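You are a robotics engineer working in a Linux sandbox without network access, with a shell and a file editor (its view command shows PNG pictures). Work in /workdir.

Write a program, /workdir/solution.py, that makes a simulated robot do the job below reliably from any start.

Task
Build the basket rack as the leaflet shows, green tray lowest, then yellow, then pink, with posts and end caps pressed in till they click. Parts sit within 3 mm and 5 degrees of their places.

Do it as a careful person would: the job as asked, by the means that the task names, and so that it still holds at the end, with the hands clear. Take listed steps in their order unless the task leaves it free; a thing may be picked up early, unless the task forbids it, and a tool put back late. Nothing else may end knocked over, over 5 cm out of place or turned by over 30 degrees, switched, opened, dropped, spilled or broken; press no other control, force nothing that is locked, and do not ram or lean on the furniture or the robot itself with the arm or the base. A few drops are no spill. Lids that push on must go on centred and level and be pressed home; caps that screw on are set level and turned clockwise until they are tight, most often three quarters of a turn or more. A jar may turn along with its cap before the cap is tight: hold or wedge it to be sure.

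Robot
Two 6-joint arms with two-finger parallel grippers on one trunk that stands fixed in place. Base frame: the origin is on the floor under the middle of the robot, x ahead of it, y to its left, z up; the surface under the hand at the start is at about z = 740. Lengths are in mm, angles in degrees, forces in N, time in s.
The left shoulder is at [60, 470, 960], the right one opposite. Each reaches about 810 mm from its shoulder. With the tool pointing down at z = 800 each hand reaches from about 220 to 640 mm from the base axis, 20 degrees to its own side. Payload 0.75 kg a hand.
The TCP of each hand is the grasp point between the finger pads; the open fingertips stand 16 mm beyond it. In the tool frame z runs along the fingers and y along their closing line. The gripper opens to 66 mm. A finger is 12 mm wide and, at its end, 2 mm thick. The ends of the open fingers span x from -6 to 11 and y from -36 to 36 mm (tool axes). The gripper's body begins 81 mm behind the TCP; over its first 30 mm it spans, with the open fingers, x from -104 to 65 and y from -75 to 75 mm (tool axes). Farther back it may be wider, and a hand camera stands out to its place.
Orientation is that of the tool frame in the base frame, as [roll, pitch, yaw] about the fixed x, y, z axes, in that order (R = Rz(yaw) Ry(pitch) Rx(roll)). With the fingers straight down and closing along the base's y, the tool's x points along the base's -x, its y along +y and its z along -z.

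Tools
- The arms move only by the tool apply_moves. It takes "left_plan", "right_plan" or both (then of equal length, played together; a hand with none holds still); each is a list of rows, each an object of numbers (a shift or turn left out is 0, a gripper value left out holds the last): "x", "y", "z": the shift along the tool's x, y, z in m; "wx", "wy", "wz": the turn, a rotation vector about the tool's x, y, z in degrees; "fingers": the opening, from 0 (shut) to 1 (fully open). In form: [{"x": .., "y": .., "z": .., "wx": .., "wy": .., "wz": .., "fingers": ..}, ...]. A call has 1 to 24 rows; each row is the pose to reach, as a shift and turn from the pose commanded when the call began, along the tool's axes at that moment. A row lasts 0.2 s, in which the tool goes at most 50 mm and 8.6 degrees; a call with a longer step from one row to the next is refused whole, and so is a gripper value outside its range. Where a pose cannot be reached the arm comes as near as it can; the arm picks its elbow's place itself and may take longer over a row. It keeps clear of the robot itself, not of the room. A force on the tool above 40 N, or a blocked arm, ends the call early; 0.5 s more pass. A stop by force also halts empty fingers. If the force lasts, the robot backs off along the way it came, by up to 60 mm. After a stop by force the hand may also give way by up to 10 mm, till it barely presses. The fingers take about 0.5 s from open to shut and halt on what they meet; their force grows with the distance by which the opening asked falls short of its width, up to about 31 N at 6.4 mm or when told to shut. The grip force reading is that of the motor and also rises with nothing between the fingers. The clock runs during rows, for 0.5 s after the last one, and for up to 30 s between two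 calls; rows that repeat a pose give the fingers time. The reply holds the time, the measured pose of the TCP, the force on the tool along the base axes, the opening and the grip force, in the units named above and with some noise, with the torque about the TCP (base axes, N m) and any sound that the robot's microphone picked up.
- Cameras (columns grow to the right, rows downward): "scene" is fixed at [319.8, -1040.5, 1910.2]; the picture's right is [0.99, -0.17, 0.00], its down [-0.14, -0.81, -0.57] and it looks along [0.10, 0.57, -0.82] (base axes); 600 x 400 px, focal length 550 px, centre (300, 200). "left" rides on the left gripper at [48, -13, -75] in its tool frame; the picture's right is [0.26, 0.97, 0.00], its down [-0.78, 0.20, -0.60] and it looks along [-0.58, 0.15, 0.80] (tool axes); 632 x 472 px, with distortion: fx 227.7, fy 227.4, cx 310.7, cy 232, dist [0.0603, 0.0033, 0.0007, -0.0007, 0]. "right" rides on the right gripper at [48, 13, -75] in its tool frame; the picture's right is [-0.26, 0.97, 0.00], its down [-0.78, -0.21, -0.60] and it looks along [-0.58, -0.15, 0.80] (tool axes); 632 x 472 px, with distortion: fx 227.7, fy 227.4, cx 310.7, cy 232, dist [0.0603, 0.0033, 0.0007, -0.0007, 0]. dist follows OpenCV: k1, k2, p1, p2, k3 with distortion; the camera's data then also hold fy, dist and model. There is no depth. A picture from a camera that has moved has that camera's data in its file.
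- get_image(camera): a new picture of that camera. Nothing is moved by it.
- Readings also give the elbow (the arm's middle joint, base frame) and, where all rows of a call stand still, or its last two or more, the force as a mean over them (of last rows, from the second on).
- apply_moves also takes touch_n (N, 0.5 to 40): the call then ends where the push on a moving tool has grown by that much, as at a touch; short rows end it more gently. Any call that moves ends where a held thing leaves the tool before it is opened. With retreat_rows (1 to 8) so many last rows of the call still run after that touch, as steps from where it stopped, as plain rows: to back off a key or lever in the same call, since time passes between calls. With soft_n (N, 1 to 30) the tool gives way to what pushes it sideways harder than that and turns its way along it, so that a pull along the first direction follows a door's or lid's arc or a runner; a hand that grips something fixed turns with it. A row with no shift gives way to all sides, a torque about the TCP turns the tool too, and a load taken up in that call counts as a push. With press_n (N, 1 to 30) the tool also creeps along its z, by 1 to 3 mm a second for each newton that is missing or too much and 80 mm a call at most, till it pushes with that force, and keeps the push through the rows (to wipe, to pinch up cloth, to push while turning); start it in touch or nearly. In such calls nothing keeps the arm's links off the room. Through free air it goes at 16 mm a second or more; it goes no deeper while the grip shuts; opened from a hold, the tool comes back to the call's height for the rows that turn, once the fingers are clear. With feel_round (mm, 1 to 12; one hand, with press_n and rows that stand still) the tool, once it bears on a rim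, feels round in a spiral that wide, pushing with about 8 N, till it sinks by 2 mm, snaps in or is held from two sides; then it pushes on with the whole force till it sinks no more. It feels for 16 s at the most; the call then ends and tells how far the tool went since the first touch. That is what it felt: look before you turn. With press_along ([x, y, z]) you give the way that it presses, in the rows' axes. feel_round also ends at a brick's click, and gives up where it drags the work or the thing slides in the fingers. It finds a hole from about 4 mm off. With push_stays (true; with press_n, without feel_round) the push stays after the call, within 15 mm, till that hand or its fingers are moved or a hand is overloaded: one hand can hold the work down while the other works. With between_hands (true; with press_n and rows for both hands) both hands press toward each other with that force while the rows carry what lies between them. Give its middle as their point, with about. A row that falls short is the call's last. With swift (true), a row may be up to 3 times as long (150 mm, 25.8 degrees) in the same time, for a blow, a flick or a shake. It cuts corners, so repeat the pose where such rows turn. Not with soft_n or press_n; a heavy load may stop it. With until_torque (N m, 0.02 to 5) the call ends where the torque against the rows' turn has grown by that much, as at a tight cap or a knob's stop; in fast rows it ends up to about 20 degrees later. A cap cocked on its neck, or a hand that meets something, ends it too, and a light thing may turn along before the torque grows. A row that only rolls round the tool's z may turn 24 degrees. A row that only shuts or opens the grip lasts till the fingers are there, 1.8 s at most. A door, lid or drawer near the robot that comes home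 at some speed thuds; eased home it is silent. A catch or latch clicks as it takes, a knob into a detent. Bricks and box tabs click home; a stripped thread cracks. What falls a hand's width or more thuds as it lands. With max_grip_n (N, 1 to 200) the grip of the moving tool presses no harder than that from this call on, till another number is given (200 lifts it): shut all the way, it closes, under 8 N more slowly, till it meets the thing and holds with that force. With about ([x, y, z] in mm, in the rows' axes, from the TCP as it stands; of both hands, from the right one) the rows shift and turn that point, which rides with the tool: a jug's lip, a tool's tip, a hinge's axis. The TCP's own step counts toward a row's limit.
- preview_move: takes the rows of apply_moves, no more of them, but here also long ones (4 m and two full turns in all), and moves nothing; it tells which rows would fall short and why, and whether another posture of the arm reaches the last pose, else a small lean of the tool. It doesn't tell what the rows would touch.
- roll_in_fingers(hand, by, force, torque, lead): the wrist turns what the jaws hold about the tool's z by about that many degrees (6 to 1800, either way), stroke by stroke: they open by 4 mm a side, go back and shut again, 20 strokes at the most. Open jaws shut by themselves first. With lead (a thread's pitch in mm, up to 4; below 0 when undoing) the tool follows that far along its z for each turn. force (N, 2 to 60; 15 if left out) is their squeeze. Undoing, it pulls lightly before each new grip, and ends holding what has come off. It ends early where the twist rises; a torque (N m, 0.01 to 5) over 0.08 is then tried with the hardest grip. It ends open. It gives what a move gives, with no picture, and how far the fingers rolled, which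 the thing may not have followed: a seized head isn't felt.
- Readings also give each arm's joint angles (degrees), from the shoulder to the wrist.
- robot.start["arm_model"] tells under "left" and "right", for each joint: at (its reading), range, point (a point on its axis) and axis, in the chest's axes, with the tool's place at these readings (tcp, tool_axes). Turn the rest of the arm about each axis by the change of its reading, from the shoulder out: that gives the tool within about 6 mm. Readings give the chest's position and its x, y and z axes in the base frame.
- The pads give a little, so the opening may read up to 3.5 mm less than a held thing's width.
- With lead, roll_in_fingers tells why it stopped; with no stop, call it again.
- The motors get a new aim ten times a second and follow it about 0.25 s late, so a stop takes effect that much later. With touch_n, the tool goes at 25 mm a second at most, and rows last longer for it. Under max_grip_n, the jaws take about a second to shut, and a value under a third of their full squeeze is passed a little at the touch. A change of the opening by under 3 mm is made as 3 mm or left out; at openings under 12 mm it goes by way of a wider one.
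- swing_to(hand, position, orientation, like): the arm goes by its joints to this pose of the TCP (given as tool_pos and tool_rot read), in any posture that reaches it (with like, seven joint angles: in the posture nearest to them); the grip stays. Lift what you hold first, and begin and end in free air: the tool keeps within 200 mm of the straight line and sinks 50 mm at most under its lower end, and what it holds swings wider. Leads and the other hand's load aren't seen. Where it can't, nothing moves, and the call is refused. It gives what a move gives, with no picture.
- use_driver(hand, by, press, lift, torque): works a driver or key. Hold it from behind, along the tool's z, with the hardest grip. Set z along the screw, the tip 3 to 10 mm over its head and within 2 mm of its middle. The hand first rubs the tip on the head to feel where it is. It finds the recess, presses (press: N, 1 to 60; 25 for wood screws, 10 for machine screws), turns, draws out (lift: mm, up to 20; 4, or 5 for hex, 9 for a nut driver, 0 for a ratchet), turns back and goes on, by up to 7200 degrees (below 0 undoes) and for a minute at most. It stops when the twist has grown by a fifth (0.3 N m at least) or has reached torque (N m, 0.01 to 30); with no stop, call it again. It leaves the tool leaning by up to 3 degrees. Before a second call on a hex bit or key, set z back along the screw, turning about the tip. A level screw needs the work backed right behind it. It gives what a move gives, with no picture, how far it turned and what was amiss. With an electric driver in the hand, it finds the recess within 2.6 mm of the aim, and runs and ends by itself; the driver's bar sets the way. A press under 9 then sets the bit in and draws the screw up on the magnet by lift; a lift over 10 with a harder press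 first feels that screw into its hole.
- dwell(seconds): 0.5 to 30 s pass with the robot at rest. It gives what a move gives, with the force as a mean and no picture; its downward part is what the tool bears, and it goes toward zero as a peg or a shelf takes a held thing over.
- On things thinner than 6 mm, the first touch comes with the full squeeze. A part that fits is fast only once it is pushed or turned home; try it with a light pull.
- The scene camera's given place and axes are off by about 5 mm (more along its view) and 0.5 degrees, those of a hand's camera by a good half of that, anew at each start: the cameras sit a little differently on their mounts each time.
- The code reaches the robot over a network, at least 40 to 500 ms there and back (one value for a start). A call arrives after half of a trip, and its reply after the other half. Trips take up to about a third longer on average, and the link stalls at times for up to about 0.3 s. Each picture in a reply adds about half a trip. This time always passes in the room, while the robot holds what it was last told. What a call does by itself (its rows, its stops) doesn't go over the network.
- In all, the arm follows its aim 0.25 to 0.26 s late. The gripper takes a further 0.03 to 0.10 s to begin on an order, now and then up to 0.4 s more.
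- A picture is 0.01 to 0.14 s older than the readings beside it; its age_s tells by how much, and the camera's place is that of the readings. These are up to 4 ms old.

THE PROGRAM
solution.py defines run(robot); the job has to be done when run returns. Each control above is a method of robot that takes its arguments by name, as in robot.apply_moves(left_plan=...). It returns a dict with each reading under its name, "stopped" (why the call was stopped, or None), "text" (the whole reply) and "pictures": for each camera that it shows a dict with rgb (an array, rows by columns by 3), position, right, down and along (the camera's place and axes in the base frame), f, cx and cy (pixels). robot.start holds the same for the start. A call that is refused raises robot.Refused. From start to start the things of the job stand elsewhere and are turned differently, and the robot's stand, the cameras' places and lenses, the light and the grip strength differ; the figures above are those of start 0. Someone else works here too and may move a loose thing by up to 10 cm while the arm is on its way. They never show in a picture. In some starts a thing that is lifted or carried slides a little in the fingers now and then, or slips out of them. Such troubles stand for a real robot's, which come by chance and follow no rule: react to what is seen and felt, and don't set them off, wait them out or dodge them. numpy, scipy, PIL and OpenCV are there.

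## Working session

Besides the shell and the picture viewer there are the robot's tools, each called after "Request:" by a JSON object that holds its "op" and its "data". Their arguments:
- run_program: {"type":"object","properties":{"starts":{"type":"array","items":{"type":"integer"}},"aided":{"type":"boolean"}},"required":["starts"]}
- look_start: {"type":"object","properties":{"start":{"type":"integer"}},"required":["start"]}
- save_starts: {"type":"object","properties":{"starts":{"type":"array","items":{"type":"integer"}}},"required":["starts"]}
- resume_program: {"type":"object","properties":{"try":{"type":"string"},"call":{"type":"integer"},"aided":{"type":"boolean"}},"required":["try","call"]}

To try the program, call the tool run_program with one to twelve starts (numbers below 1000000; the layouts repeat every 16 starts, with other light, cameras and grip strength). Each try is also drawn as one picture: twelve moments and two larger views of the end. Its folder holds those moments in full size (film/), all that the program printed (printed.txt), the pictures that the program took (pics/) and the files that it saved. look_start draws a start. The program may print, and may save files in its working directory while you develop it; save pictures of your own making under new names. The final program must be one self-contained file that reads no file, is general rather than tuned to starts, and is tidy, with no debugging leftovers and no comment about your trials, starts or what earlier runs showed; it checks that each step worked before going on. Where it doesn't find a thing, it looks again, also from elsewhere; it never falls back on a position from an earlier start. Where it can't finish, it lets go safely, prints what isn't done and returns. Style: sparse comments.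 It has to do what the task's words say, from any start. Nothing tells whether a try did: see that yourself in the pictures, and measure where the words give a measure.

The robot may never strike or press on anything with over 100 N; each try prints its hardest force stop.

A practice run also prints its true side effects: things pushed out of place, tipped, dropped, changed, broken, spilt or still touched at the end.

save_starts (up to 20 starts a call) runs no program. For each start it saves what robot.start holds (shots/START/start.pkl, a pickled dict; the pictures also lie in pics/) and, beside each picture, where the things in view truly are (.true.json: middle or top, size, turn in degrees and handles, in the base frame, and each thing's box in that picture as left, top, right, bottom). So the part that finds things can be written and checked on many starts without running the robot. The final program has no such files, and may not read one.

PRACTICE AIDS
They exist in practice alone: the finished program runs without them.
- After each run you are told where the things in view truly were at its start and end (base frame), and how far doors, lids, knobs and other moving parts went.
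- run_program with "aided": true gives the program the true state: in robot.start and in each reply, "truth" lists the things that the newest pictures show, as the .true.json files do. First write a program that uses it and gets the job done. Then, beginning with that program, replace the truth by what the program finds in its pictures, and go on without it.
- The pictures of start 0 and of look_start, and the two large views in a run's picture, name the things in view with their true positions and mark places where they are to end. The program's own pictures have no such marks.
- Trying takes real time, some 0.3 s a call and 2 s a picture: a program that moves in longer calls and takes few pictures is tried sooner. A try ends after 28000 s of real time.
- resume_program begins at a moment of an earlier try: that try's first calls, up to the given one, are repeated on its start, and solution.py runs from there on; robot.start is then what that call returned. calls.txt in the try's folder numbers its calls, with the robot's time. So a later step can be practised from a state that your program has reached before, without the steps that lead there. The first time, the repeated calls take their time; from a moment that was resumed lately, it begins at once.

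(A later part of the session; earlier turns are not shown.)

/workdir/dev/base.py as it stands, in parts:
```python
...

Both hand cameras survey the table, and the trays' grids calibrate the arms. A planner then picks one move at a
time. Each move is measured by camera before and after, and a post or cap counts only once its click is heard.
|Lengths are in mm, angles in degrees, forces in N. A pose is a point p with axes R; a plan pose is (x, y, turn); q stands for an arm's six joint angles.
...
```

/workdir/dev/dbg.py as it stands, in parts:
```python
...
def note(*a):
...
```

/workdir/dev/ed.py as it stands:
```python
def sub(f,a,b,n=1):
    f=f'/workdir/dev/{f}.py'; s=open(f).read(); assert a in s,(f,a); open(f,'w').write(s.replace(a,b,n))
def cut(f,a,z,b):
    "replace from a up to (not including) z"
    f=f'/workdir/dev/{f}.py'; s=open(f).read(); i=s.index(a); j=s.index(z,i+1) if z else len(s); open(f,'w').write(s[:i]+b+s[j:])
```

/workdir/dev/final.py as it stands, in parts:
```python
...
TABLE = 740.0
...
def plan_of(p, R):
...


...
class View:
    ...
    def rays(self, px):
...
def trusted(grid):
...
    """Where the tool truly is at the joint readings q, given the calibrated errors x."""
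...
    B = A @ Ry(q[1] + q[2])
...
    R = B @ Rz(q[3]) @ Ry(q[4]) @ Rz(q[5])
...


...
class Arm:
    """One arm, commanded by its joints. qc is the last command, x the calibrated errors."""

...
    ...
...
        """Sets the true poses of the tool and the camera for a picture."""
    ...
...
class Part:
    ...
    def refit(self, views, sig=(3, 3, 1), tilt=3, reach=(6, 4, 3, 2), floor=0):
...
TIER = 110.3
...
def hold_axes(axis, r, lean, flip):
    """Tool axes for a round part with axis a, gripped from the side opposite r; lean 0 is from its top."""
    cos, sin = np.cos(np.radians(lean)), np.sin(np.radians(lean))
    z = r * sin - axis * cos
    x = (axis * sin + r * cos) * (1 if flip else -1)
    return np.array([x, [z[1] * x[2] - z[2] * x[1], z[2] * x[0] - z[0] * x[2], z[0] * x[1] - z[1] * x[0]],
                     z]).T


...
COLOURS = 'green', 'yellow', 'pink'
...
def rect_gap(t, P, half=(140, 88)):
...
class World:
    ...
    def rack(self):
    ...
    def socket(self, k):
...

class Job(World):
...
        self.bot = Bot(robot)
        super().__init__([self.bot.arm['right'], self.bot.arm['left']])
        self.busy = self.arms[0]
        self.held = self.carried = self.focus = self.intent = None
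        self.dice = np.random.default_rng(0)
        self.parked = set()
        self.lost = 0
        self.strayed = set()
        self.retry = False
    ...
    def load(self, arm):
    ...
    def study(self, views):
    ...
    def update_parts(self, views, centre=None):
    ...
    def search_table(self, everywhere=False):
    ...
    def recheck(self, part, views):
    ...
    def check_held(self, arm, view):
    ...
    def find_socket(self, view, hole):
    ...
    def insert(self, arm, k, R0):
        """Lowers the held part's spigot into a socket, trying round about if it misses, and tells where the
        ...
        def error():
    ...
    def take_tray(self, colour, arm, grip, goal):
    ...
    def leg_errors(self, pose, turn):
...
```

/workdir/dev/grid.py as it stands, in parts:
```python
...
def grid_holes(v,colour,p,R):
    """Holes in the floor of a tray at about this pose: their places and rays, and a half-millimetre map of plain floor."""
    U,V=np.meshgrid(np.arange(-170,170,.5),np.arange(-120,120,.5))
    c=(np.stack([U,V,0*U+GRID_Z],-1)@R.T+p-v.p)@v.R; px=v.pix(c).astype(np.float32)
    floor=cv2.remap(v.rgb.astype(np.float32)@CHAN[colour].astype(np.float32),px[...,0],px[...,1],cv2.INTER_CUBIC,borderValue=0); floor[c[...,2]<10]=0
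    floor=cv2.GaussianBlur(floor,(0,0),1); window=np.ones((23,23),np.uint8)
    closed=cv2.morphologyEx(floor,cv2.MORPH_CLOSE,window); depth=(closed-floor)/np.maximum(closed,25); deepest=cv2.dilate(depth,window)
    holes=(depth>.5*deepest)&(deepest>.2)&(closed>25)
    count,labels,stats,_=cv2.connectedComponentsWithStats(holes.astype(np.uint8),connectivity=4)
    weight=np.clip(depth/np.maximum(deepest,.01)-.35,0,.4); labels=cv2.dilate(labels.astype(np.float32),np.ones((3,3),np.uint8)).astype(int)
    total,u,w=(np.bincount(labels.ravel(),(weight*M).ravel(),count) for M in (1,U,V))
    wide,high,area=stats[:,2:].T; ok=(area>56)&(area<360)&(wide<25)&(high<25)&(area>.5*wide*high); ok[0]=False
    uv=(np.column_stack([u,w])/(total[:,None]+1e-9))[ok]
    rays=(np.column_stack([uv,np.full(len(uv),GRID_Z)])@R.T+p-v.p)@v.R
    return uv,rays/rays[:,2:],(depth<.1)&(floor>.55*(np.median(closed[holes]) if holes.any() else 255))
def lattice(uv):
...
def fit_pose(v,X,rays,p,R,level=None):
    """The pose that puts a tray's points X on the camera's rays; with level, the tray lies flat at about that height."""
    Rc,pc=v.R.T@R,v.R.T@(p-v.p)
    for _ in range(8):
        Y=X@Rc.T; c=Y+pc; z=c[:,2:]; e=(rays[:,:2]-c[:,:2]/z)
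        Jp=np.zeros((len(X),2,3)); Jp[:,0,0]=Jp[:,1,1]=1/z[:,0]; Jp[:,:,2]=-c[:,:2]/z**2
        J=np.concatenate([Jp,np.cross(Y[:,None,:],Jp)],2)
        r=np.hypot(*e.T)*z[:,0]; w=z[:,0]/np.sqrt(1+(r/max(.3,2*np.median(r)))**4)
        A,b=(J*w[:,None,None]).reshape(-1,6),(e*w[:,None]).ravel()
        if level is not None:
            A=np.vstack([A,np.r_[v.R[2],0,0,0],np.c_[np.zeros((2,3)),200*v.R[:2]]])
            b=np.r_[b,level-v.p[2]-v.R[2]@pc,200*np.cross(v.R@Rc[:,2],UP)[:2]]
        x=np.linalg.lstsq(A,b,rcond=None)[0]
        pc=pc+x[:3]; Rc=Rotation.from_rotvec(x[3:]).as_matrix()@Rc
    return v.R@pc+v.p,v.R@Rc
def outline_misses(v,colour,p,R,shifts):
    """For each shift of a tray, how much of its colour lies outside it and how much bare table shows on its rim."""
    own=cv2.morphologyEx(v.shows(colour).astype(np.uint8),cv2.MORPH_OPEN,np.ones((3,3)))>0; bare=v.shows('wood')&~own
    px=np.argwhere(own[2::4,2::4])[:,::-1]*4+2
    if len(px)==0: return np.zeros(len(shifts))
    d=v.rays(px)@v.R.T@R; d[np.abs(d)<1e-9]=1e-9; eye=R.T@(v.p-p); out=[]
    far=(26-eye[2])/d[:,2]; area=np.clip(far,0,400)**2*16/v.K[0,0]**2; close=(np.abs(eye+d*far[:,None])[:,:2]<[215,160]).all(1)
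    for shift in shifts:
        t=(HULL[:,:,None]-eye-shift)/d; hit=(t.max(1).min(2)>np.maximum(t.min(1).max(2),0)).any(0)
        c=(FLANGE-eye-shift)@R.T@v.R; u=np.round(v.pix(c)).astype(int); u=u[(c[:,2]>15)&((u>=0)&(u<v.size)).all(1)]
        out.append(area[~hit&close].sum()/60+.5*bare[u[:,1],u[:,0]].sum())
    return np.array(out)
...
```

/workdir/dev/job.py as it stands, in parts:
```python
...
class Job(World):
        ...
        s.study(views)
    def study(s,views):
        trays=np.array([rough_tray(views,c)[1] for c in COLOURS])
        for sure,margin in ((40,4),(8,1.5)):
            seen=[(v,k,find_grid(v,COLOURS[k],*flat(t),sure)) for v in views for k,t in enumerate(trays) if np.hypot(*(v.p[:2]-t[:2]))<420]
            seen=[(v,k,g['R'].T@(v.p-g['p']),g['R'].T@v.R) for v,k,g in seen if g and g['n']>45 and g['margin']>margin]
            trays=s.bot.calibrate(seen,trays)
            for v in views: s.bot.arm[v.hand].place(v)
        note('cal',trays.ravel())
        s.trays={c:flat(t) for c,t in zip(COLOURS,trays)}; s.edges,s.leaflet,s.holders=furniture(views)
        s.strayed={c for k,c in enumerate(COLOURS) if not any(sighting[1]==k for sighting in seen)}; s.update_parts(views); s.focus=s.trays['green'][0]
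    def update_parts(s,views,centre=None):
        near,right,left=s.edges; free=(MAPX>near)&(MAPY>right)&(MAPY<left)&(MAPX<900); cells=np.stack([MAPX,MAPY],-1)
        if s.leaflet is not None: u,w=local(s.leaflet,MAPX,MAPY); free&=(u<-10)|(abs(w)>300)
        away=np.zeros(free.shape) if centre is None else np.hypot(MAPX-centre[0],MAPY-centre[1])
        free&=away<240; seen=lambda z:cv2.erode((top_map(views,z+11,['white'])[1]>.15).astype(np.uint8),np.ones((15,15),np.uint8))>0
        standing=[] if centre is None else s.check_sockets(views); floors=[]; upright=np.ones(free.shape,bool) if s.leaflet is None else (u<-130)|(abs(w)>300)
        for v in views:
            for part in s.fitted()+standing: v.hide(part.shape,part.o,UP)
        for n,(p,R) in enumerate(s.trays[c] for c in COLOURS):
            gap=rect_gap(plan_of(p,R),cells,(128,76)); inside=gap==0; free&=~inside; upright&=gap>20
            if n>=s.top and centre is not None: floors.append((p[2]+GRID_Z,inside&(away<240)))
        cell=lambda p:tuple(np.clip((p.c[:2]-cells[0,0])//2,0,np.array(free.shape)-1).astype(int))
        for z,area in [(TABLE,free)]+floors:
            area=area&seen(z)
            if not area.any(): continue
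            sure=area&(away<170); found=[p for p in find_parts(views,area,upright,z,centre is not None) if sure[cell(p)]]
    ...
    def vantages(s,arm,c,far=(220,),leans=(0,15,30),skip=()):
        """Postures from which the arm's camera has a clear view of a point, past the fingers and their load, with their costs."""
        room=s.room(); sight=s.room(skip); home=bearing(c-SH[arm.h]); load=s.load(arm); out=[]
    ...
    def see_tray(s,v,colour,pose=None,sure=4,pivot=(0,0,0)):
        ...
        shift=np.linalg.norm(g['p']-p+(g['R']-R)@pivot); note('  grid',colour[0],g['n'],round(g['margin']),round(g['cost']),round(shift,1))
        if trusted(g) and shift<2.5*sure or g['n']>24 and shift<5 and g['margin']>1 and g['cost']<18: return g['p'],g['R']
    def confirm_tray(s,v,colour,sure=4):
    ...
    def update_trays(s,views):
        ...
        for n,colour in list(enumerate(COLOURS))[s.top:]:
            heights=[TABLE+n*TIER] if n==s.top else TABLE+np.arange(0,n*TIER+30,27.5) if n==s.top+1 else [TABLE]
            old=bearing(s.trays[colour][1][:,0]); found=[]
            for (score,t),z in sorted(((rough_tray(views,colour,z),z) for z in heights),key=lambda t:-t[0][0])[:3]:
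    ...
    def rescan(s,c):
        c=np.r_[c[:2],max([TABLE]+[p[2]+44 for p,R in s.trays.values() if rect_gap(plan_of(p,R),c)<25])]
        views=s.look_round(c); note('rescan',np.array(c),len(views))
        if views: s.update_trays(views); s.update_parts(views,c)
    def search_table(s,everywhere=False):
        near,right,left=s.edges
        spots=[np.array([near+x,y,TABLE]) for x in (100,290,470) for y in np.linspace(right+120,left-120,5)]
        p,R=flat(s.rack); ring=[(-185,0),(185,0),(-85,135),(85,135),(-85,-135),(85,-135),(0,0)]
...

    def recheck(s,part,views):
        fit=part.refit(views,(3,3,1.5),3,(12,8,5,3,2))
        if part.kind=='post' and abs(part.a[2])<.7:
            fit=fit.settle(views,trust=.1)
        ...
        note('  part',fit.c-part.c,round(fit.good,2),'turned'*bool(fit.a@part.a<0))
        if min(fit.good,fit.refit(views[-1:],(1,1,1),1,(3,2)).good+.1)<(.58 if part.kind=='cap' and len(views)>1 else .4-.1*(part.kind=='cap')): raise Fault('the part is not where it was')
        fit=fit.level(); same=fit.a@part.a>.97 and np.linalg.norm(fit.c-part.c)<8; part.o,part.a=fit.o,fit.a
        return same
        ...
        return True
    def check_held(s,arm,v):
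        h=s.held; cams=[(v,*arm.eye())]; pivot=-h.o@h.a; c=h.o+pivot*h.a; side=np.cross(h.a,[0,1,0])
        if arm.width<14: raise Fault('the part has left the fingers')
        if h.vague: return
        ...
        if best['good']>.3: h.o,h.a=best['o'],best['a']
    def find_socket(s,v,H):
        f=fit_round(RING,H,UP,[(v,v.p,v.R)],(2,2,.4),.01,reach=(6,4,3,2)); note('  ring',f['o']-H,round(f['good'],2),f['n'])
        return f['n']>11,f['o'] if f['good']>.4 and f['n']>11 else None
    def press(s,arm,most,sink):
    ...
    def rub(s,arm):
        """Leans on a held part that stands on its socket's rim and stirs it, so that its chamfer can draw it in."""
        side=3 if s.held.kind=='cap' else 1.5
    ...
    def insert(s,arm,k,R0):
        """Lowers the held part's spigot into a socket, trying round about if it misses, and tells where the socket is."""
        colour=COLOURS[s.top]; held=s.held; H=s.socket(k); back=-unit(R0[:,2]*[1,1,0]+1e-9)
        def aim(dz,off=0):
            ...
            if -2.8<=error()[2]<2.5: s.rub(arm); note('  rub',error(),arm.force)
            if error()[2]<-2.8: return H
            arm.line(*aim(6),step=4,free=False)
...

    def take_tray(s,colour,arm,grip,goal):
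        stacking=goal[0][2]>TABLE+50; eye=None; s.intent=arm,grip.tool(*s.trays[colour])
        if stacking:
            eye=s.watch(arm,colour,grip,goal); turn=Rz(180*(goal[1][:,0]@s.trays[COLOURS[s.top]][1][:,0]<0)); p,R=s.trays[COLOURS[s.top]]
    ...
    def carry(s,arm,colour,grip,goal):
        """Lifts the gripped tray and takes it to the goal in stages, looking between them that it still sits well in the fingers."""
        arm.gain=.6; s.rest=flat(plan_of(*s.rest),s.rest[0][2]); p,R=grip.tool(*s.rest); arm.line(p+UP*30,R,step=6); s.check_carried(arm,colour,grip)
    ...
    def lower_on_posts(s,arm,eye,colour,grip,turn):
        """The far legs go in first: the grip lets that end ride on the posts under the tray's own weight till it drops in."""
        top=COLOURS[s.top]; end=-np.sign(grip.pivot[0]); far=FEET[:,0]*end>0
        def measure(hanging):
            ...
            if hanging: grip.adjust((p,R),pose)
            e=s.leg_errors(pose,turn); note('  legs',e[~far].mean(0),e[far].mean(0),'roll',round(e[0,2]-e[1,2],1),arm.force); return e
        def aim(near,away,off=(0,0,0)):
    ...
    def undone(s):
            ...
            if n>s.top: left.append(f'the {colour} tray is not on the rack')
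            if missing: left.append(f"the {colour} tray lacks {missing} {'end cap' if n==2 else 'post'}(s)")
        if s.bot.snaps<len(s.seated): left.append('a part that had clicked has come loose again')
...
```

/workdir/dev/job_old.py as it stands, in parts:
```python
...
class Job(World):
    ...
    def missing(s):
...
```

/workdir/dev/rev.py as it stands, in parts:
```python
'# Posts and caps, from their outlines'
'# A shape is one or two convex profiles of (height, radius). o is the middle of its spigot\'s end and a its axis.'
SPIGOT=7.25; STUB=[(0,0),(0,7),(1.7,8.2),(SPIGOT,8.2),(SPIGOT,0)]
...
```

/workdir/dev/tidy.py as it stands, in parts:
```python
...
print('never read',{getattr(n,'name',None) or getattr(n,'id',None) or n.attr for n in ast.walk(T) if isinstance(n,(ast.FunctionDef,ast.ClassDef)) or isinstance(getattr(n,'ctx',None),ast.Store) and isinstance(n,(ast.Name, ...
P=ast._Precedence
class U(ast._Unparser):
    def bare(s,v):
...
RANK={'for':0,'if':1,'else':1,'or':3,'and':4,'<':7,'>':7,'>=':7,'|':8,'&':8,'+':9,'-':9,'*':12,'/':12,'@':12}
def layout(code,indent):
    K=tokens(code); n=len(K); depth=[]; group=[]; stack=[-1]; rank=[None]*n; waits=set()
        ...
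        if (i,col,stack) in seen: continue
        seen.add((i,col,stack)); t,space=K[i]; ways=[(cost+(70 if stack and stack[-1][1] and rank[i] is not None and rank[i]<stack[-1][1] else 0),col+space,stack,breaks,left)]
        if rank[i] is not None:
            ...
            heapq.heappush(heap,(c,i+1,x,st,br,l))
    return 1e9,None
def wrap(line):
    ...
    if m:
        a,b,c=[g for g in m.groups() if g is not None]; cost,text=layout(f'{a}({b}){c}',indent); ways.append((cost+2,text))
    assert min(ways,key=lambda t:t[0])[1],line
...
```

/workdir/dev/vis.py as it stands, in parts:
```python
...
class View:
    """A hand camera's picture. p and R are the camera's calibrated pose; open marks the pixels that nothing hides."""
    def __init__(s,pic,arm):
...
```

```bash
cd /workdir; python3 - <<'Q'
import sys; sys.path.insert(0,'dev')
from ed import *
sub('job',"colour=COLOURS[s.top]; held=s.held; H=s.socket(k); back=","colour=COLOURS[s.top]; held=s.held; H=s.socket(k); snaps=s.bot.snaps; back=")
sub('job',"if error()[2]<-2.8: return H","if error()[2]<-2.8 or s.bot.snaps>snaps: return H")
sub('job',"e=s.leg_errors(pose,turn); note('  legs',e[~far].mean(0),e[far].mean(0),'roll',round(e[0,2]-e[1,2],1),arm.force); return e","note('  legs',s.leg_errors(pose,turn)[~far].mean(0),s.leg_errors(pose,turn)[far].mean(0),arm.force); return s.leg_errors(pose,turn)")
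sub('job',"""            if missing: left.append(f"the {colour} tray lacks {missing} {'end cap' if n==2 else 'post'}(s)")""","""            if missing: left.append(f'the {colour} tray lacks {missing} of its '+('end caps' if n==2 else 'posts'))""")
sub('job',"class Job(World):\n","class Job(World):\n    \"\"\"Carries out the moves. busy is the arm at work, held its part, carried its tray, focus the place to look at after a fault.\"\"\"\n")
sub('job',"Leans on a held part that stands on its socket's rim and stirs it, so that its chamfer can draw it in.","Stirs a held part on its socket's rim, so that its chamfer can draw it in.")
sub('job',"Lowers the held part's spigot into a socket, trying round about if it misses, and tells where the socket is.","Lowers the held part into a socket, trying round about if it misses; returns the socket's place.")
sub('job',"Lifts the gripped tray and takes it to the goal in stages, looking between them that it still sits well in the fingers.","Takes the gripped tray to the goal in stages, checking each time how it sits in the fingers.")
sub('job',"The far legs go in first: the grip lets that end ride on the posts under the tray's own weight till it drops in.","The far legs go in first: that end rides on the posts under its own weight till it drops in.")
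sub('job',"""            heights=[TABLE+n*TIER] if n==s.top else TABLE+np.arange(0,n*TIER+30,27.5) if n==s.top+1 else [TABLE]
""","""            heights=[TABLE+n*TIER*(n==s.top)]
            if n==s.top+1: heights=TABLE+np.arange(0,n*TIER+30,27.5)
""")
sub('job',"""        c=np.r_[c[:2],max([TABLE]+[p[2]+44 for p,R in s.trays.values() if rect_gap(plan_of(p,R),c)<25])]
""","""        rims=[p[2]+44 for p,R in s.trays.values() if rect_gap(plan_of(p,R),c)<25]; c=np.r_[c[:2],max([TABLE]+rims)]
""")
sub('job',"        if trusted(g) and shift<2.5*sure or g['n']>24 and shift<5 and g['margin']>1 and g['cost']<18: return","        as_expected=g['n']>24 and shift<5 and g['margin']>1 and g['cost']<18\n        if as_expected or trusted(g) and shift<2.5*sure: return")
sub('job',"        if min(fit.good,fit.refit(views[-1:],(1,1,1),1,(3,2)).good+.1)<(.58 if part.kind=='cap' and len(views)>1 else .4-.1*(part.kind=='cap')): raise","        needed=.4 if part.kind=='post' else .58 if len(views)>1 else .3\n        if min(fit.good,fit.refit(views[-1:],(1,1,1),1,(3,2)).good+.1)<needed: raise")
sub('job',"    def recheck(s,part,views):\n","    def recheck(s,part,views):\n        \"\"\"Measures a loose part anew and tells whether it still lies about as planned.\"\"\"\n")
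sub('job',"    def check_held(s,arm,v):\n","    def check_held(s,arm,v):\n        \"\"\"Measures how the held part sits in the fingers.\"\"\"\n")
sub('job',"    def find_socket(s,v,H):\n","    def find_socket(s,v,H):\n        \"\"\"Whether the socket's place is in view, and its middle if its rim was found.\"\"\"\n")
sub('job',"    def search_table(s,everywhere=False):\n","    def search_table(s,everywhere=False):\n        \"\"\"Looks from place to place for as long as a tray or a part is missing.\"\"\"\n")
sub('job',"    def study(s,views):\n","    def study(s,views):\n        \"\"\"Calibrates the arms on the trays and maps the table.\"\"\"\n")
sub('job',"    def update_parts(s,views,centre=None):\n","    def update_parts(s,views,centre=None):\n        \"\"\"Brings the loose parts up to date, on the whole table or round a centre.\"\"\"\n")
sub('job',"    def take_tray(s,colour,arm,grip,goal):\n","    def take_tray(s,colour,arm,grip,goal):\n        \"\"\"Drags or carries a tray to a place on the table, or stacks it on the rack.\"\"\"\n")
sub('job',"Postures from which the arm's camera has a clear view of a point, past the fingers and their load, with their costs.","Costs and postures from which the arm's camera sees a point past the fingers and their load.")
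sub('vis',"A hand camera's picture. p and R are the camera's calibrated pose; open marks the pixels that nothing hides.","A hand camera's picture. p and R are the camera's calibrated pose; open marks the unhidden pixels.")
sub('grid',"Holes in the floor of a tray at about this pose: their places and rays, and a half-millimetre map of plain floor.","Places and rays of the holes of a tray at about this pose, and a 0.5 mm map of its plain floor.")
sub('grid',"The pose that puts a tray's points X on the camera's rays; with level, the tray lies flat at about that height.","The pose that puts a tray's points X on the camera's rays; with level, it lies flat at that height.")
sub('grid',"For each shift of a tray, how much of its colour lies outside it and how much bare table shows on its rim.","For each shift of a tray, how much of its colour lies outside it and how much wood shows on its rim.")
sub('grid',"    return uv,rays/rays[:,2:],(depth<.1)&(floor>.55*(np.median(closed[holes]) if holes.any() else 255))","    bright=np.median(closed[holes]) if holes.any() else 255\n    return uv,rays/rays[:,2:],(depth<.1)&(floor>.55*bright)")
sub('core',"qc is the last command, x the calibrated errors.","It keeps its last command and its calibrated errors.")
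sub('core',"given the calibrated errors x.","given the calibrated errors.")
sub('rev',"o is the middle of its spigot\\'s end and a its axis.","Its origin is the middle of its spigot\\'s end.")
sub('plan',"for a round part with axis a, gripped from the side opposite r;","for a round part that is gripped from the side opposite r;")
sub('base',"Both hand cameras survey the table, and the trays' grids calibrate the arms. A planner then picks one move at a\ntime. Each move is measured by camera before and after, and a post or cap counts only once its click is heard.","Both hand cameras survey the table, and the trays' grids calibrate the arms. A planner then picks one move at a\ntime. Each move is checked by camera, and a post or cap counts only once its click is heard.")
sub('tidy',"P=ast._Precedence\n","""class Defs(ast.NodeTransformer):
    def visit_Assign(s,n):
        if not isinstance(n.value,ast.Lambda): return n
        return ast.fix_missing_locations(ast.copy_location(ast.FunctionDef(n.targets[0].id,n.value.args,[ast.Return(n.value.body)],[],None,None,[]),n))
T=Defs().visit(T)
P=ast._Precedence
""")
sub('tidy',"def layout(code,indent):","def layout(code,indent,ease=0):")
sub('tidy',"layout(f'{a}({b}){c}',indent); ways.append((cost+2,text))","layout(f'{a}({b}){c}',indent,28); ways.append((cost+2,text))")
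cut('tidy',"        seen.add((i,col,stack))","    return 1e9,None","""        seen.add((i,col,stack)); t,space=K[i]; r=rank[i]; passed=stack if r is None else stack[:-1]+((*stack[-1][:2],min(r,stack[-1][2])),)
        ways=[(cost+(70 if r is not None and r<stack[-1][1] else 0),col+space,passed,breaks,left)]; outer=tuple((a,99,99) for a,_,_ in stack[:-1])
        if r is not None:
            c=stack[-1][0]+(4 if extra and stack[-1][0]==indent+4 else 0)
            price=100+35*depth[i]-ease*(depth[i]==1)+25*(r>least[group[i]])+70*(r>stack[-1][2])+r+(W-col)**2/400
            ways.append((cost+price,c,outer+((stack[-1][0],r,99),),breaks+((i,c),),c))
        elif i and K[i-1][0] in '([{' and t not in ')]}':
            c=left+4+extra
            ways.append((cost+135+35*depth[i]+(W-col)**2/400,c,outer+((c,0,99),),breaks+((i,c),),c))
        for c,x,st,br,l in ways:
            x+=len(t)
            if x>W: continue
            if t in '([{': st=st+((x,0,99),)
            if t in ')]}': st=st[:-1]
            heapq.heappush(heap,(c,i+1,x,st,br,l))
""")
Q
python3 dev/tidy.py /workdir/dev/final.py; sed -n 425,900p dev/final.py
```

```text
unused furniture {'edges'}
unused route {'up'}
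never read set()
2657 lines
TINT = np.array([[0.58, 0.58, 0.58], [1.4, -1.4, 0], [0.8, 0.8, -1.6]], np.float32)


def contour(profile, origin, axis, eye, step=1.5):
    """Points on the silhouette of a convex body of revolution, with their outward normals."""
    height = (eye - origin) @ axis
    e1 = eye - origin - height * axis
    rho = max(np.linalg.norm(e1), 1e-6)
    e1 = e1 / rho
    e2 = np.cross(axis, e1)
    P = np.array(profile, float)
    D = np.diff(P, axis=0)
    rows = []
    phi = np.arccos(np.clip(
        (D[:, 0] * P[:-1, 1] - D[:, 1] * (P[:-1, 0] - height)) / (np.maximum(D[:, 0], 1e-9) * rho), -1, 1))
    for k in range(len(D)):
        if 0 < phi[k] < np.pi:
            n = int(np.ceil(np.hypot(*D[k]) / step))
            rows += [(*P[k] + (i + 0.5) / n * D[k], phi[k], *D[k], 0) for i in range(n)]
        if k + 1 < len(D):
            arc = phi[k + 1] - phi[k]
            n = int(np.ceil(abs(arc) * P[k + 1, 1] / step * 1.5))
            rows += [(*P[k + 1], phi[k] + arc * (i + 0.5) / n, 0, 0, 1) for i in range(n)]
    z, r, turn, dz, dr, rim = np.vstack([rows, np.array(rows) * [1, 1, -1, 1, 1, 1]]).T[..., None]
    out = np.cos(turn) * e1 + np.sin(turn) * e2
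    X = origin + z * axis + r * out
    m = np.cross(X - eye, dz * axis + dr * out + rim * np.cross(axis, out))
    m /= np.linalg.norm(m, axis=1)[:, None]
    return X, m * np.sign(((X - X.mean(0)) * m).sum(1))[:, None]


def outline(shape, origin, axis, eye):
    C = [contour(profile, origin, axis, eye) for profile in shape]
    if len(C) == 1:
        return C[0]
    keep = [((C[i][0] - eye) @ C[1 - i][1].T).max(1) > 0.25 for i in (0, 1)]
    return [np.vstack([c[i][k] for c, k in zip(C, keep)]) for i in (0, 1)]


def find_edges(view, pc, Rc, X, m, reach):
    """For each outline point: its pixel, the pixels to the nearest edge along its normal, that edge's weight,
    and pixels per mm."""
    if not hasattr(view, 'tint'):
        view.tint = cv2.GaussianBlur(view.rgb.astype(np.float32), (0, 0), 0.5) @ TINT.T
    u = view.pix((X - pc) @ Rc)
    n = view.pix((X + 0.1 * m - pc) @ Rc) - u
    scale = np.linalg.norm(n, axis=1) * 10 + 1e-9
    n /= scale[:, None] / 10
    t = np.arange(-reach - 1, reach + 1.01, 0.5)
    strip = 0
    for beside in (-1, 0, 1):
        at = ((u + beside * n[:, ::-1] * [1, -1])[:, None] + t[:, None] * n[:, None]).astype(np.float32)
        strip = strip + cv2.remap(view.tint, at[..., 0], at[..., 1], cv2.INTER_CUBIC,
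                                  borderMode=cv2.BORDER_REPLICATE) / 3
    g = np.linalg.norm(strip[:, 2:] - strip[:, :-2], axis=2)
    t = t[1:-1]
    mid = g[:, 1:-1]
    score = (np.where((mid >= g[:, :-2]) & (mid > g[:, 2:]), np.minimum(mid, 40) ** 0.7, 0)
             * np.exp(-0.5 * (t[1:-1] / (0.8 * reach)) ** 2))
    j = score.argmax(1) + 1
    before, top, after = (g[np.arange(len(j)), j + e] for e in (-1, 0, 1))
    d = t[j] + 0.25 * np.clip((before - after) / np.minimum(before - 2 * top + after, -1e-6), -1, 1)
    return u, d, ramp(top, 3, 15) * (score.max(1) > 0) * ((X - pc) @ Rc[:, 2] > 15), scale


def fit_round(shape, origin, axis, cams, sig, tilt, pivot=0, reach=(8, 5, 3, 2, 2), floor=-np.inf, bias=0.1):
    """Fits a shape's outline above floor to the edges in the pictures; sig and tilt tell how well its pose is
    known. good is the share of the outline that matches, ends the same for its two ends."""
    c0 = origin + pivot * axis
    a0 = axis
    B = np.array(basis(a0))
    x = np.zeros(6)
    prior = np.diag(1 / np.r_[sig, np.radians([tilt, tilt]), bias] ** 2)
    for span in reach:
        c = c0 + x[:3]
        rows = []
        for view, pc, Rc in cams:
            X, m = outline(shape, c - pivot * axis, axis, pc)
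            u, d, w, scale = find_edges(view, pc, Rc, X, m, span)
            u = np.round(u).astype(int).clip(0, view.size - 1)
            seen = ((view.open[u[:, 1], u[:, 0]] > 0) & (X[:, 2] > floor)
                    & ((u > 3) & (u < view.size - 4)).all(1))
            rows.append(np.c_[np.c_[m, np.cross(X - c, m) @ B.T] * scale[:, None], np.ones(len(d)), d - x[5],
                              w, abs(m @ axis)][seen])
        rows = np.vstack(rows)
        J = rows[:, :6]
        miss, weight, endwise = rows[:, 6:].T
        dx = np.zeros(6)
        for width in np.geomspace(span / 2, max(0.35, span / 8), 5):
            w = weight / (1 + ((miss - J @ dx) / width) ** 2) ** 2
            dx = np.linalg.solve(J.T @ (J * w[:, None]) + prior, J.T @ (w * miss) - prior @ x)
        x += dx
        axis = Rotation.from_rotvec(x[3:5] @ B).apply(a0)
    hit = weight * (np.abs(miss - J @ dx) < 0.8)
    ends = hit[endwise > 0.35]
    return dict(origin=c0 + x[:3] - pivot * axis, axis=axis, good=hit.sum() / (len(hit) + 1),
                ends=ends.sum() / (len(ends) + 1), count=len(hit))


MOUNT = {'right': (np.array([48.0, 13, -74]), from_rotvec([-25.68, -33.37, 100.8])),
         'left': (np.array([48.2, -12.8, -74.6]), from_rotvec([-31.16, -23.98, 72.47]))}

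# Spread of the calibrated errors: joint zeros (6), camera place and turn (6), base place and tilt (5), link
# lengths (2), bending (2).
PRIOR = np.array([1.5, 0.7, 0.7, 3, 3, 2, 2.5, 2.5, 2.5, 0.3, 0.3, 0.3, 6, 6, 3, 0.3, 0.3, 1.5, 1, 0.1, 0.1])
STIFFNESS = np.array([210, 210, 220, 60, 70, 40.0])
PLAY = np.array([0.07, 0.07, 0.15, 0.2, 0.2, 0.25])


def gravity(q):
    """The torques of the arm's own weight on its joints, in N m."""
    angles = np.radians([q[1] + UPPER_BEND, q[1] + q[2], q[3], q[4]])
    sin, cos = np.sin(angles), np.cos(angles)
    elbow = 3.76 * sin[1] + 0.63 * (sin[1] * cos[3] + cos[1] * cos[2] * sin[3])
    return np.array([0, 6.47 * sin[0] + elbow, elbow, -0.63 * sin[1] * sin[2] * sin[3],
                     0.63 * (sin[1] * cos[2] * cos[3] + cos[1] * sin[3]), 0])


def true_pose(hand, q, errors):
    """Where the tool truly is at the joint readings q, given the calibrated errors."""
    torque = gravity(q)
    q = q + errors[:6]
    q[1:3] += errors[19:21] * (torque[1:3] - [8, 3.5])
    A = from_rotvec([errors[15], errors[16], 0]) @ Rz(q[0])
    e = SHOULDER[hand] + errors[12:15] + A @ Ry(q[1] + UPPER_BEND)[:, 2] * (UPPER_ARM + errors[17])
    B = A @ Ry(q[1] + q[2])
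    w = e + B[:, 2] * (FOREARM + errors[18])
    R = B @ Rz(q[3]) @ Ry(q[4]) @ Rz(q[5])
    return w + R[:, 2] * HAND, R


def within(q, margin=3):
    return bool((q > JOINT_MIN + margin).all() and (q < JOINT_MAX - margin).all())


def strain(q):
    """Cost of a posture that is near the end of the reach, a straight wrist or a joint's end."""
    span = np.sqrt(UPPER_ARM ** 2 + FOREARM ** 2
                   + 2 * UPPER_ARM * FOREARM * np.cos(np.radians(q[2] - UPPER_BEND)))

    def up(x, a, b):
        return min(1, max(0, (x - a) / (b - a)))

    return (3 * up(span, 555, 596) ** 2 + 3 * up(q[4], 38, 11) ** 2 + up(abs(q[3]), 80, 170)
            + up(abs(q[5]), 120, 170) + up(q[2], 120, 155))


def joint_step(hand, q, dp, dR, damping=1e-5):
    A = jacobian(hand, q) * np.array([1, 1, 1, 0.2, 0.2, 0.2])[:, None]
    return np.linalg.solve(A.T @ A + damping * np.eye(6),
                           A.T @ np.r_[np.degrees(dp / 1000), 0.2 * to_rotvec(dR)])


def sag(q):
    """How far the soft joints rest from their command under the arm's weight, and how far friction holds them
    back."""
    torque = gravity(q)
    return (torque * [0, 0.16, 0.135, 0.8, 0.6, 0],
            np.array([0.2, 0.098 * abs(torque[1]) + 0.02, 0.42, 0.22, 0.04, 0.33]))


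class Arm:
    """One arm, commanded by its joints. It keeps its last command and its calibrated errors."""

    def __init__(self, bot, hand):
        self.bot = bot
        self.hand = hand
        self.errors = np.zeros(len(PRIOR))
        self.wood = None
        self.bias = np.zeros(6)
        self.gain = 0.3
        self.mishaps = []
        self.command = self.q - sag(self.q)[0]

    @property
    def q(self):
        """The joints' readings, refined by the finer reading of the tool's pose."""
        reply = self.bot.last
        q = joints(reply, self.hand)
        p, R = forward(self.hand, q)
        return q + joint_step(self.hand, q, reply[self.hand + '_tool_pos'] - p,
                              from_rpy(reply[self.hand + '_tool_rot']) @ R.T, 0.001)

    @property
    def force(self):
        return np.array(self.bot.last[self.hand + '_force'])

    @property
    def width(self):
        return self.bot.last[self.hand + '_gripper_width']

    def regret(self, p, R):
        """Cost of a pose like those at which something has gone wrong."""
        return sum(1.5 * (np.trace(R.T @ Rf) > 2.75) + 0.4
                   for pf, Rf in self.mishaps if np.linalg.norm(p - pf) < 35)

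    def pose(self):
        return true_pose(self.hand, self.q, self.errors)

    def eye(self, errors=None):
        errors = self.errors if errors is None else errors
        CP, CR = MOUNT[self.hand]
        return CP + errors[6:9], from_rotvec(errors[9:12]) @ CR

    def place(self, view, errors=None):
        """Sets the true poses of the tool and the camera for a picture."""
        errors = self.errors if errors is None else errors
        CP, CR = MOUNT[self.hand]
        p0, R0 = forward(self.hand, view.q)
        p1, R1 = true_pose(self.hand, view.q, errors)
        read = view.R_read @ CR.T
        p, R = view.p_read - read @ CP + p1 - p0, R1 @ R0.T @ read
        pc, Rc = self.eye(errors)
        view.tool = p, R
        view.p, view.R = p + R @ pc, R @ Rc

    def look(self):
        return View(self.bot.call('get_image', camera=self.hand)['pictures'][self.hand], self)

    def solve(self, p, R):
        """Joint readings for a true pose, to about 2 mm, or None where the arm works badly."""
        p = p - self.errors[12:15]
        w = p - R[:, 2] * HAND - SHOULDER[self.hand]
        if not 200 ** 2 < w @ w < REACH ** 2:
            return None
        q = inverse(self.hand, p, R) - self.errors[:6]
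        if (within(q, 6) and q[2] < 155 and min(q[4], q[4] + self.errors[4]) > 11
                and q[4] < (100 if abs(q[5]) > 110 else 118)):
            return q

    def trace(self, poses, step=15):
        """Joint readings along straight lines through the poses."""
        postures = [self.solve(*poses[0])]
        for (p0, R0), (p1, R1) in zip(poses, poses[1:]):
            w = to_rotvec(R0.T @ R1)
            n = int(max(np.linalg.norm(p1 - p0) / step, np.linalg.norm(w) * 3 / step)) + 1
            for i in range(1, n + 1):
                q = self.solve(p0 + (p1 - p0) * i / n, R0 @ from_rotvec(w * i / n))
                if q is None or postures[-1] is None or np.abs(q - postures[-1]).max() > 25:
                    return None
                postures.append(q)
        return postures

    def exact(self, p, R, q, n=4):
        for _ in range(n):
            p1, R1 = true_pose(self.hand, q, self.errors)
            q = q + joint_step(self.hand, q, p - p1, R @ R1.T)
        return q

    def send(self, qs, fingers=None):
        hand = self.hand
        fine = []
        q0 = self.command
        for q in qs:
            step = np.abs([jacobian(hand, q0 + (q - q0) * t) @ (q - q0)
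                           for t in (0, 0.25, 0.5, 0.75, 1)]).reshape(5, 2, 3)
            n = int(max(np.abs(q - q0).max() / 10, *np.linalg.norm(step, axis=2).max(0) / [2.3, 7.5])) + 1
            fine += [q0 + (q - q0) * (i + 1) / n for i in range(n)]
            q0 = q
        if not all(within(q, 0) for q in fine):
            raise Fault('a joint would pass its end')
        for k in range(0, len(fine), 24):
            p0, R0 = forward(hand, self.command)
            rows = []
            for q in fine[k:k + 24]:
                p, R = forward(hand, q)
                row = dict(zip(('x', 'y', 'z', 'wx', 'wy', 'wz'),
                               map(float, np.r_[R0.T @ (p - p0) / 1000, to_rotvec(R0.T @ R)])))
                if fingers is not None:
                    row['fingers'] = float(fingers)
                rows.append(row)
            reply = self.bot.call('apply_moves', **{hand + '_plan': rows})
            self.command = q
            if reply['stopped'] or 'out of reach' in reply['text']:
                self.resync()
                raise Fault(reply['stopped'] or 'out of reach')

    def resync(self):
        """After a stop, gives the arm a known command where it stands."""
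        self.command = self.q
        qc = self.q - sag(self.q)[0]
        p, R = forward(self.hand, qc)
        like = np.insert(qc * JOINT_SIGN[self.hand], 2, 0)
        with suppress(Fault):
            reply = self.bot.call('swing_to', hand=self.hand, position=p.tolist(),
                                  orientation=to_rpy(R).tolist(), like=like.tolist())
            self.command = self.q if reply['stopped'] else qc

    def follow(self, postures, fingers=None, free=True):
        """Takes the joints along Q, making up for their sag and friction; in free air it learns from what is
        left."""
        anchor = self.q
        aims = []
        for q in postures:
            anchor = np.clip(anchor, q - PLAY, q + PLAY)
            droop, friction = sag(q)
            aims.append(q - droop - self.bias + friction * (q - anchor) / PLAY)
        self.send(aims + aims[-1:], fingers)
        if free:
            self.bias = np.clip(self.bias + self.gain * np.clip(self.q - postures[-1], -0.7, 0.7), -1, 1)
            self.gain = max(0.2, self.gain / (1 + self.gain))

    def path(self, poses, step=15, fingers=None, free=True):
        q = self.q
        postures = []
        for (p0, R0), (p1, R1) in zip([self.pose()] + poses, poses):
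            w = to_rotvec(R0.T @ R1)
            n = int(max(np.linalg.norm(p1 - p0) / step, np.linalg.norm(w) / min(5, step / 4))) + 1
            for i in range(1, n + 1):
                goal = p0 + (p1 - p0) * i / n
                before, q = q, self.exact(goal, R0 @ from_rotvec(w * i / n), q)
                postures.append(q)
                if (np.linalg.norm(true_pose(self.hand, q, self.errors)[0] - goal) > 1
                        or np.abs(q - before).max() > 40):
                    raise Fault('the way is out of reach')
        self.follow(postures, fingers, free)

    def line(self, p, R=None, step=15, fingers=None, free=True):
        self.path([(p, self.pose()[1] if R is None else R)], step, fingers, free)

    def nominal(self, q):
        p, R = forward(self.hand, q + self.errors[:6])
        return p + self.errors[12:15], R

    def servo(self, p, R, tol=1.2, n=4, step=15, fingers=None):
        for _ in range(n):
            self.line(p, R, step, fingers)
            e = self.pose()[0] - p
            if (np.abs(e) < tol).all():
                break
        return e

    def lean(self, forces, q0):
        """Pushes with these forces in turn, on top of the command q0."""
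        give = np.degrees(jacobian(self.hand, self.q)[:3] / STIFFNESS)
        self.send([q0 + np.dot(f, give) for f in forces])

    def grip(self, mm):
        self.follow([self.q] * 2, min(1, mm / 66), False)


class Bot:
    """The link to the robot. It keeps the latest readings and counts the clicks that hold."""

    def __init__(self, robot):
        self.robot = robot
        self.last = robot.start
        self.snaps = 0
        self.arm = {hand: Arm(self, hand) for hand in ('left', 'right')}

    def call(self, name, **arguments):
        try:
            reply = getattr(self.robot, name)(**arguments)
        except self.robot.Refused as why:
            raise Fault(f'refused: {why}') from why
        if 'left_tool_pos' in reply:
            self.last = reply
            self.snaps += sum(line.count('snap') - line.count('pop')
                              for line in reply['text'].splitlines() if line.startswith('heard'))
        return reply

    def calibrate(self, obs, trays):
        """Fits both arms' errors and the trays' plan poses to sightings: view, tray number, camera pose in
        that tray's frame."""
        n = len(PRIOR)
        arms = list(self.arm.values())
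        x = np.r_[arms[0].errors, arms[1].errors, np.ravel(trays)]

        def misfit(x):
            for view in {id(o[0]): o[0] for o in obs}.values():
                i = arms.index(self.arm[view.hand])
                arms[i].place(view, x[i * n:i * n + n])
            E = []
            for view, k, pc, Rc in obs:
                t = x[2 * n + 3 * k:][:3]
                T = Rz(t[2])
                E.append(np.r_[view.p - T @ pc - [t[0], t[1], TABLE], 4 * to_rotvec(view.R @ (T @ Rc).T)])
            return np.array(E)

        P = np.diag(np.r_[0.3 / PRIOR, 0.3 / PRIOR, np.full(3 * len(trays), 0.001)])
        x0 = np.r_[np.zeros(2 * n), np.ravel(trays)]
        for scale in (40, 10, 3, 1.2):
            E = misfit(x)
            J = np.stack([(misfit(x + 0.01 * e) - E) / 0.01 for e in np.eye(len(x))], -1)
            dx = 0 * x
            for _ in range(6):
                w = 1 / (1 + (np.linalg.norm(E + J @ dx, axis=1) / scale) ** 2)
                A = np.vstack([(J * w[:, None, None]).reshape(-1, len(x)), P])
                dx = -np.linalg.lstsq(A, np.r_[(E * w[:, None]).ravel(), P @ (x - x0)], rcond=None)[0]
            x = x + dx
        arms[0].errors, arms[1].errors = x[:n], x[n:2 * n]
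        return x[2 * n:].reshape(-1, 3)


# ---- Maps of the table ----

MAP_X, MAP_Y = np.meshgrid(np.arange(200, 1000, 2.0), np.arange(-880, 560, 2.0), indexing='ij')


def top_map(views, z, names, X=MAP_X, Y=MAP_Y, behind_trays=False):
    """The named colours as the views show them on the plane at height z, and how well each cell was seen."""
    S = 0
    W = 0
    P = np.stack([X, Y, 0 * X + z], -1).astype(np.float32)
    ch = [KINDS.index(n) for n in names]
    for view in views:
        d = P - view.p.astype(np.float32)
        c = d @ view.R.astype(np.float32)
        u = view.pix(c).astype(np.float32)
        r = np.linalg.norm(d, axis=2)
        shown = view.open * (view.kinds[..., :3].max(2) < 128) if behind_trays else view.open
        w = (cv2.remap(shown, u[..., 0], u[..., 1], cv2.INTER_NEAREST) * (c[..., 2] > 30)
             * ramp(-d[..., 2] / r, 0.4, 0.8) * (200 / r) ** 2)
        S = S + cv2.remap(np.ascontiguousarray(view.kinds[..., ch]), u[..., 0], u[..., 1],
                          cv2.INTER_LINEAR).reshape(*X.shape, -1) * w[..., None] / 255
        W = W + w
    return np.moveaxis(S / (W[..., None] + 0.02), -1, 0).astype(np.float32), W


def box(a, b, du=0):
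    return lambda u, v: (abs(u - du) <= a) & (abs(v) <= b)


def disc(r):
    return lambda u, v: np.hypot(u, v) <= r


def match(M, inner, outer, size, angles=(0,), against=1, step=2):
    """How well a shape fits at each cell of a map, and at which turn."""
    X, Y = np.meshgrid(*[np.arange(-(size // step), size // step + 1) * step] * 2, indexing='ij')
    S = []
    for t in np.radians(angles):
        u, v = X * np.cos(t) + Y * np.sin(t), Y * np.cos(t) - X * np.sin(t)
        i = inner(u, v)
        o = outer(u, v) & ~i
        S.append(cv2.filter2D(M, -1, (i / i.sum() - against * o / o.sum()).astype(np.float32),
                              borderType=cv2.BORDER_CONSTANT))
    return np.max(S, 0), np.asarray(angles)[np.argmax(S, 0)]


def peak(S, A, X, Y):
    k = np.unravel_index(S.argmax(), S.shape)
    return S[k], np.array([X[k], Y[k], A[k]], float)


def rough_tray(views, colour, z=TABLE):
    X, Y = MAP_X[::2, ::2], MAP_Y[::2, ::2]
    M = top_map(views, z + 18, [colour], X, Y)[0][0]
    return peak(*match(M, box(138, 86), box(156, 104), 190, np.arange(0, 180, 4), 0.7, 4), X, Y)


def furniture(views):
    """The table's near, right and left edges, the leaflet's foot and the two holders."""
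    wood, white = top_map(views, TABLE + 2, ['wood', 'white'])[0]
    x, y = MAP_X[:, 0], MAP_Y[0]

    def step(f):
        return np.convolve(f, np.r_[np.ones(10), -np.ones(10)], 'same')[10:-10]

    near = x[10:][step(wood[x < 450][:, abs(y + 150) < 400].mean(1)).argmax()]
    s = step(wood[(x > near + 10) & (x < near + 150)].mean(0))
    y = y[10:-10]
    borders = near, y[y < -500][s[y < -500].argmax()], y[y > 200][s[y > 200].argmin()]
    white = white * (MAP_X > near + 200)
    score, leaflet = peak(*match(white[::2, ::2], box(6, 210, 6), box(14, 222, -2), 226,
                                 np.arange(-40, 41, 2), 1, 4), MAP_X[::2, ::2], MAP_Y[::2, ::2])
    tan = (top_map(views, TABLE + 24, ['tan'])[0][0] * (MAP_X > near) * (MAP_Y > borders[1])
           * (MAP_Y < borders[2]))
    holders = []

    def bar(u, v):
        return box(100, 17)(u, v) & (np.hypot(u % 55 - 27.5, v) > 12)

    S, A = match(tan, bar, box(110, 27), 116, np.arange(80, 101, 1))
    for _ in range(2):
        s, t = peak(S, A, MAP_X, MAP_Y)
```

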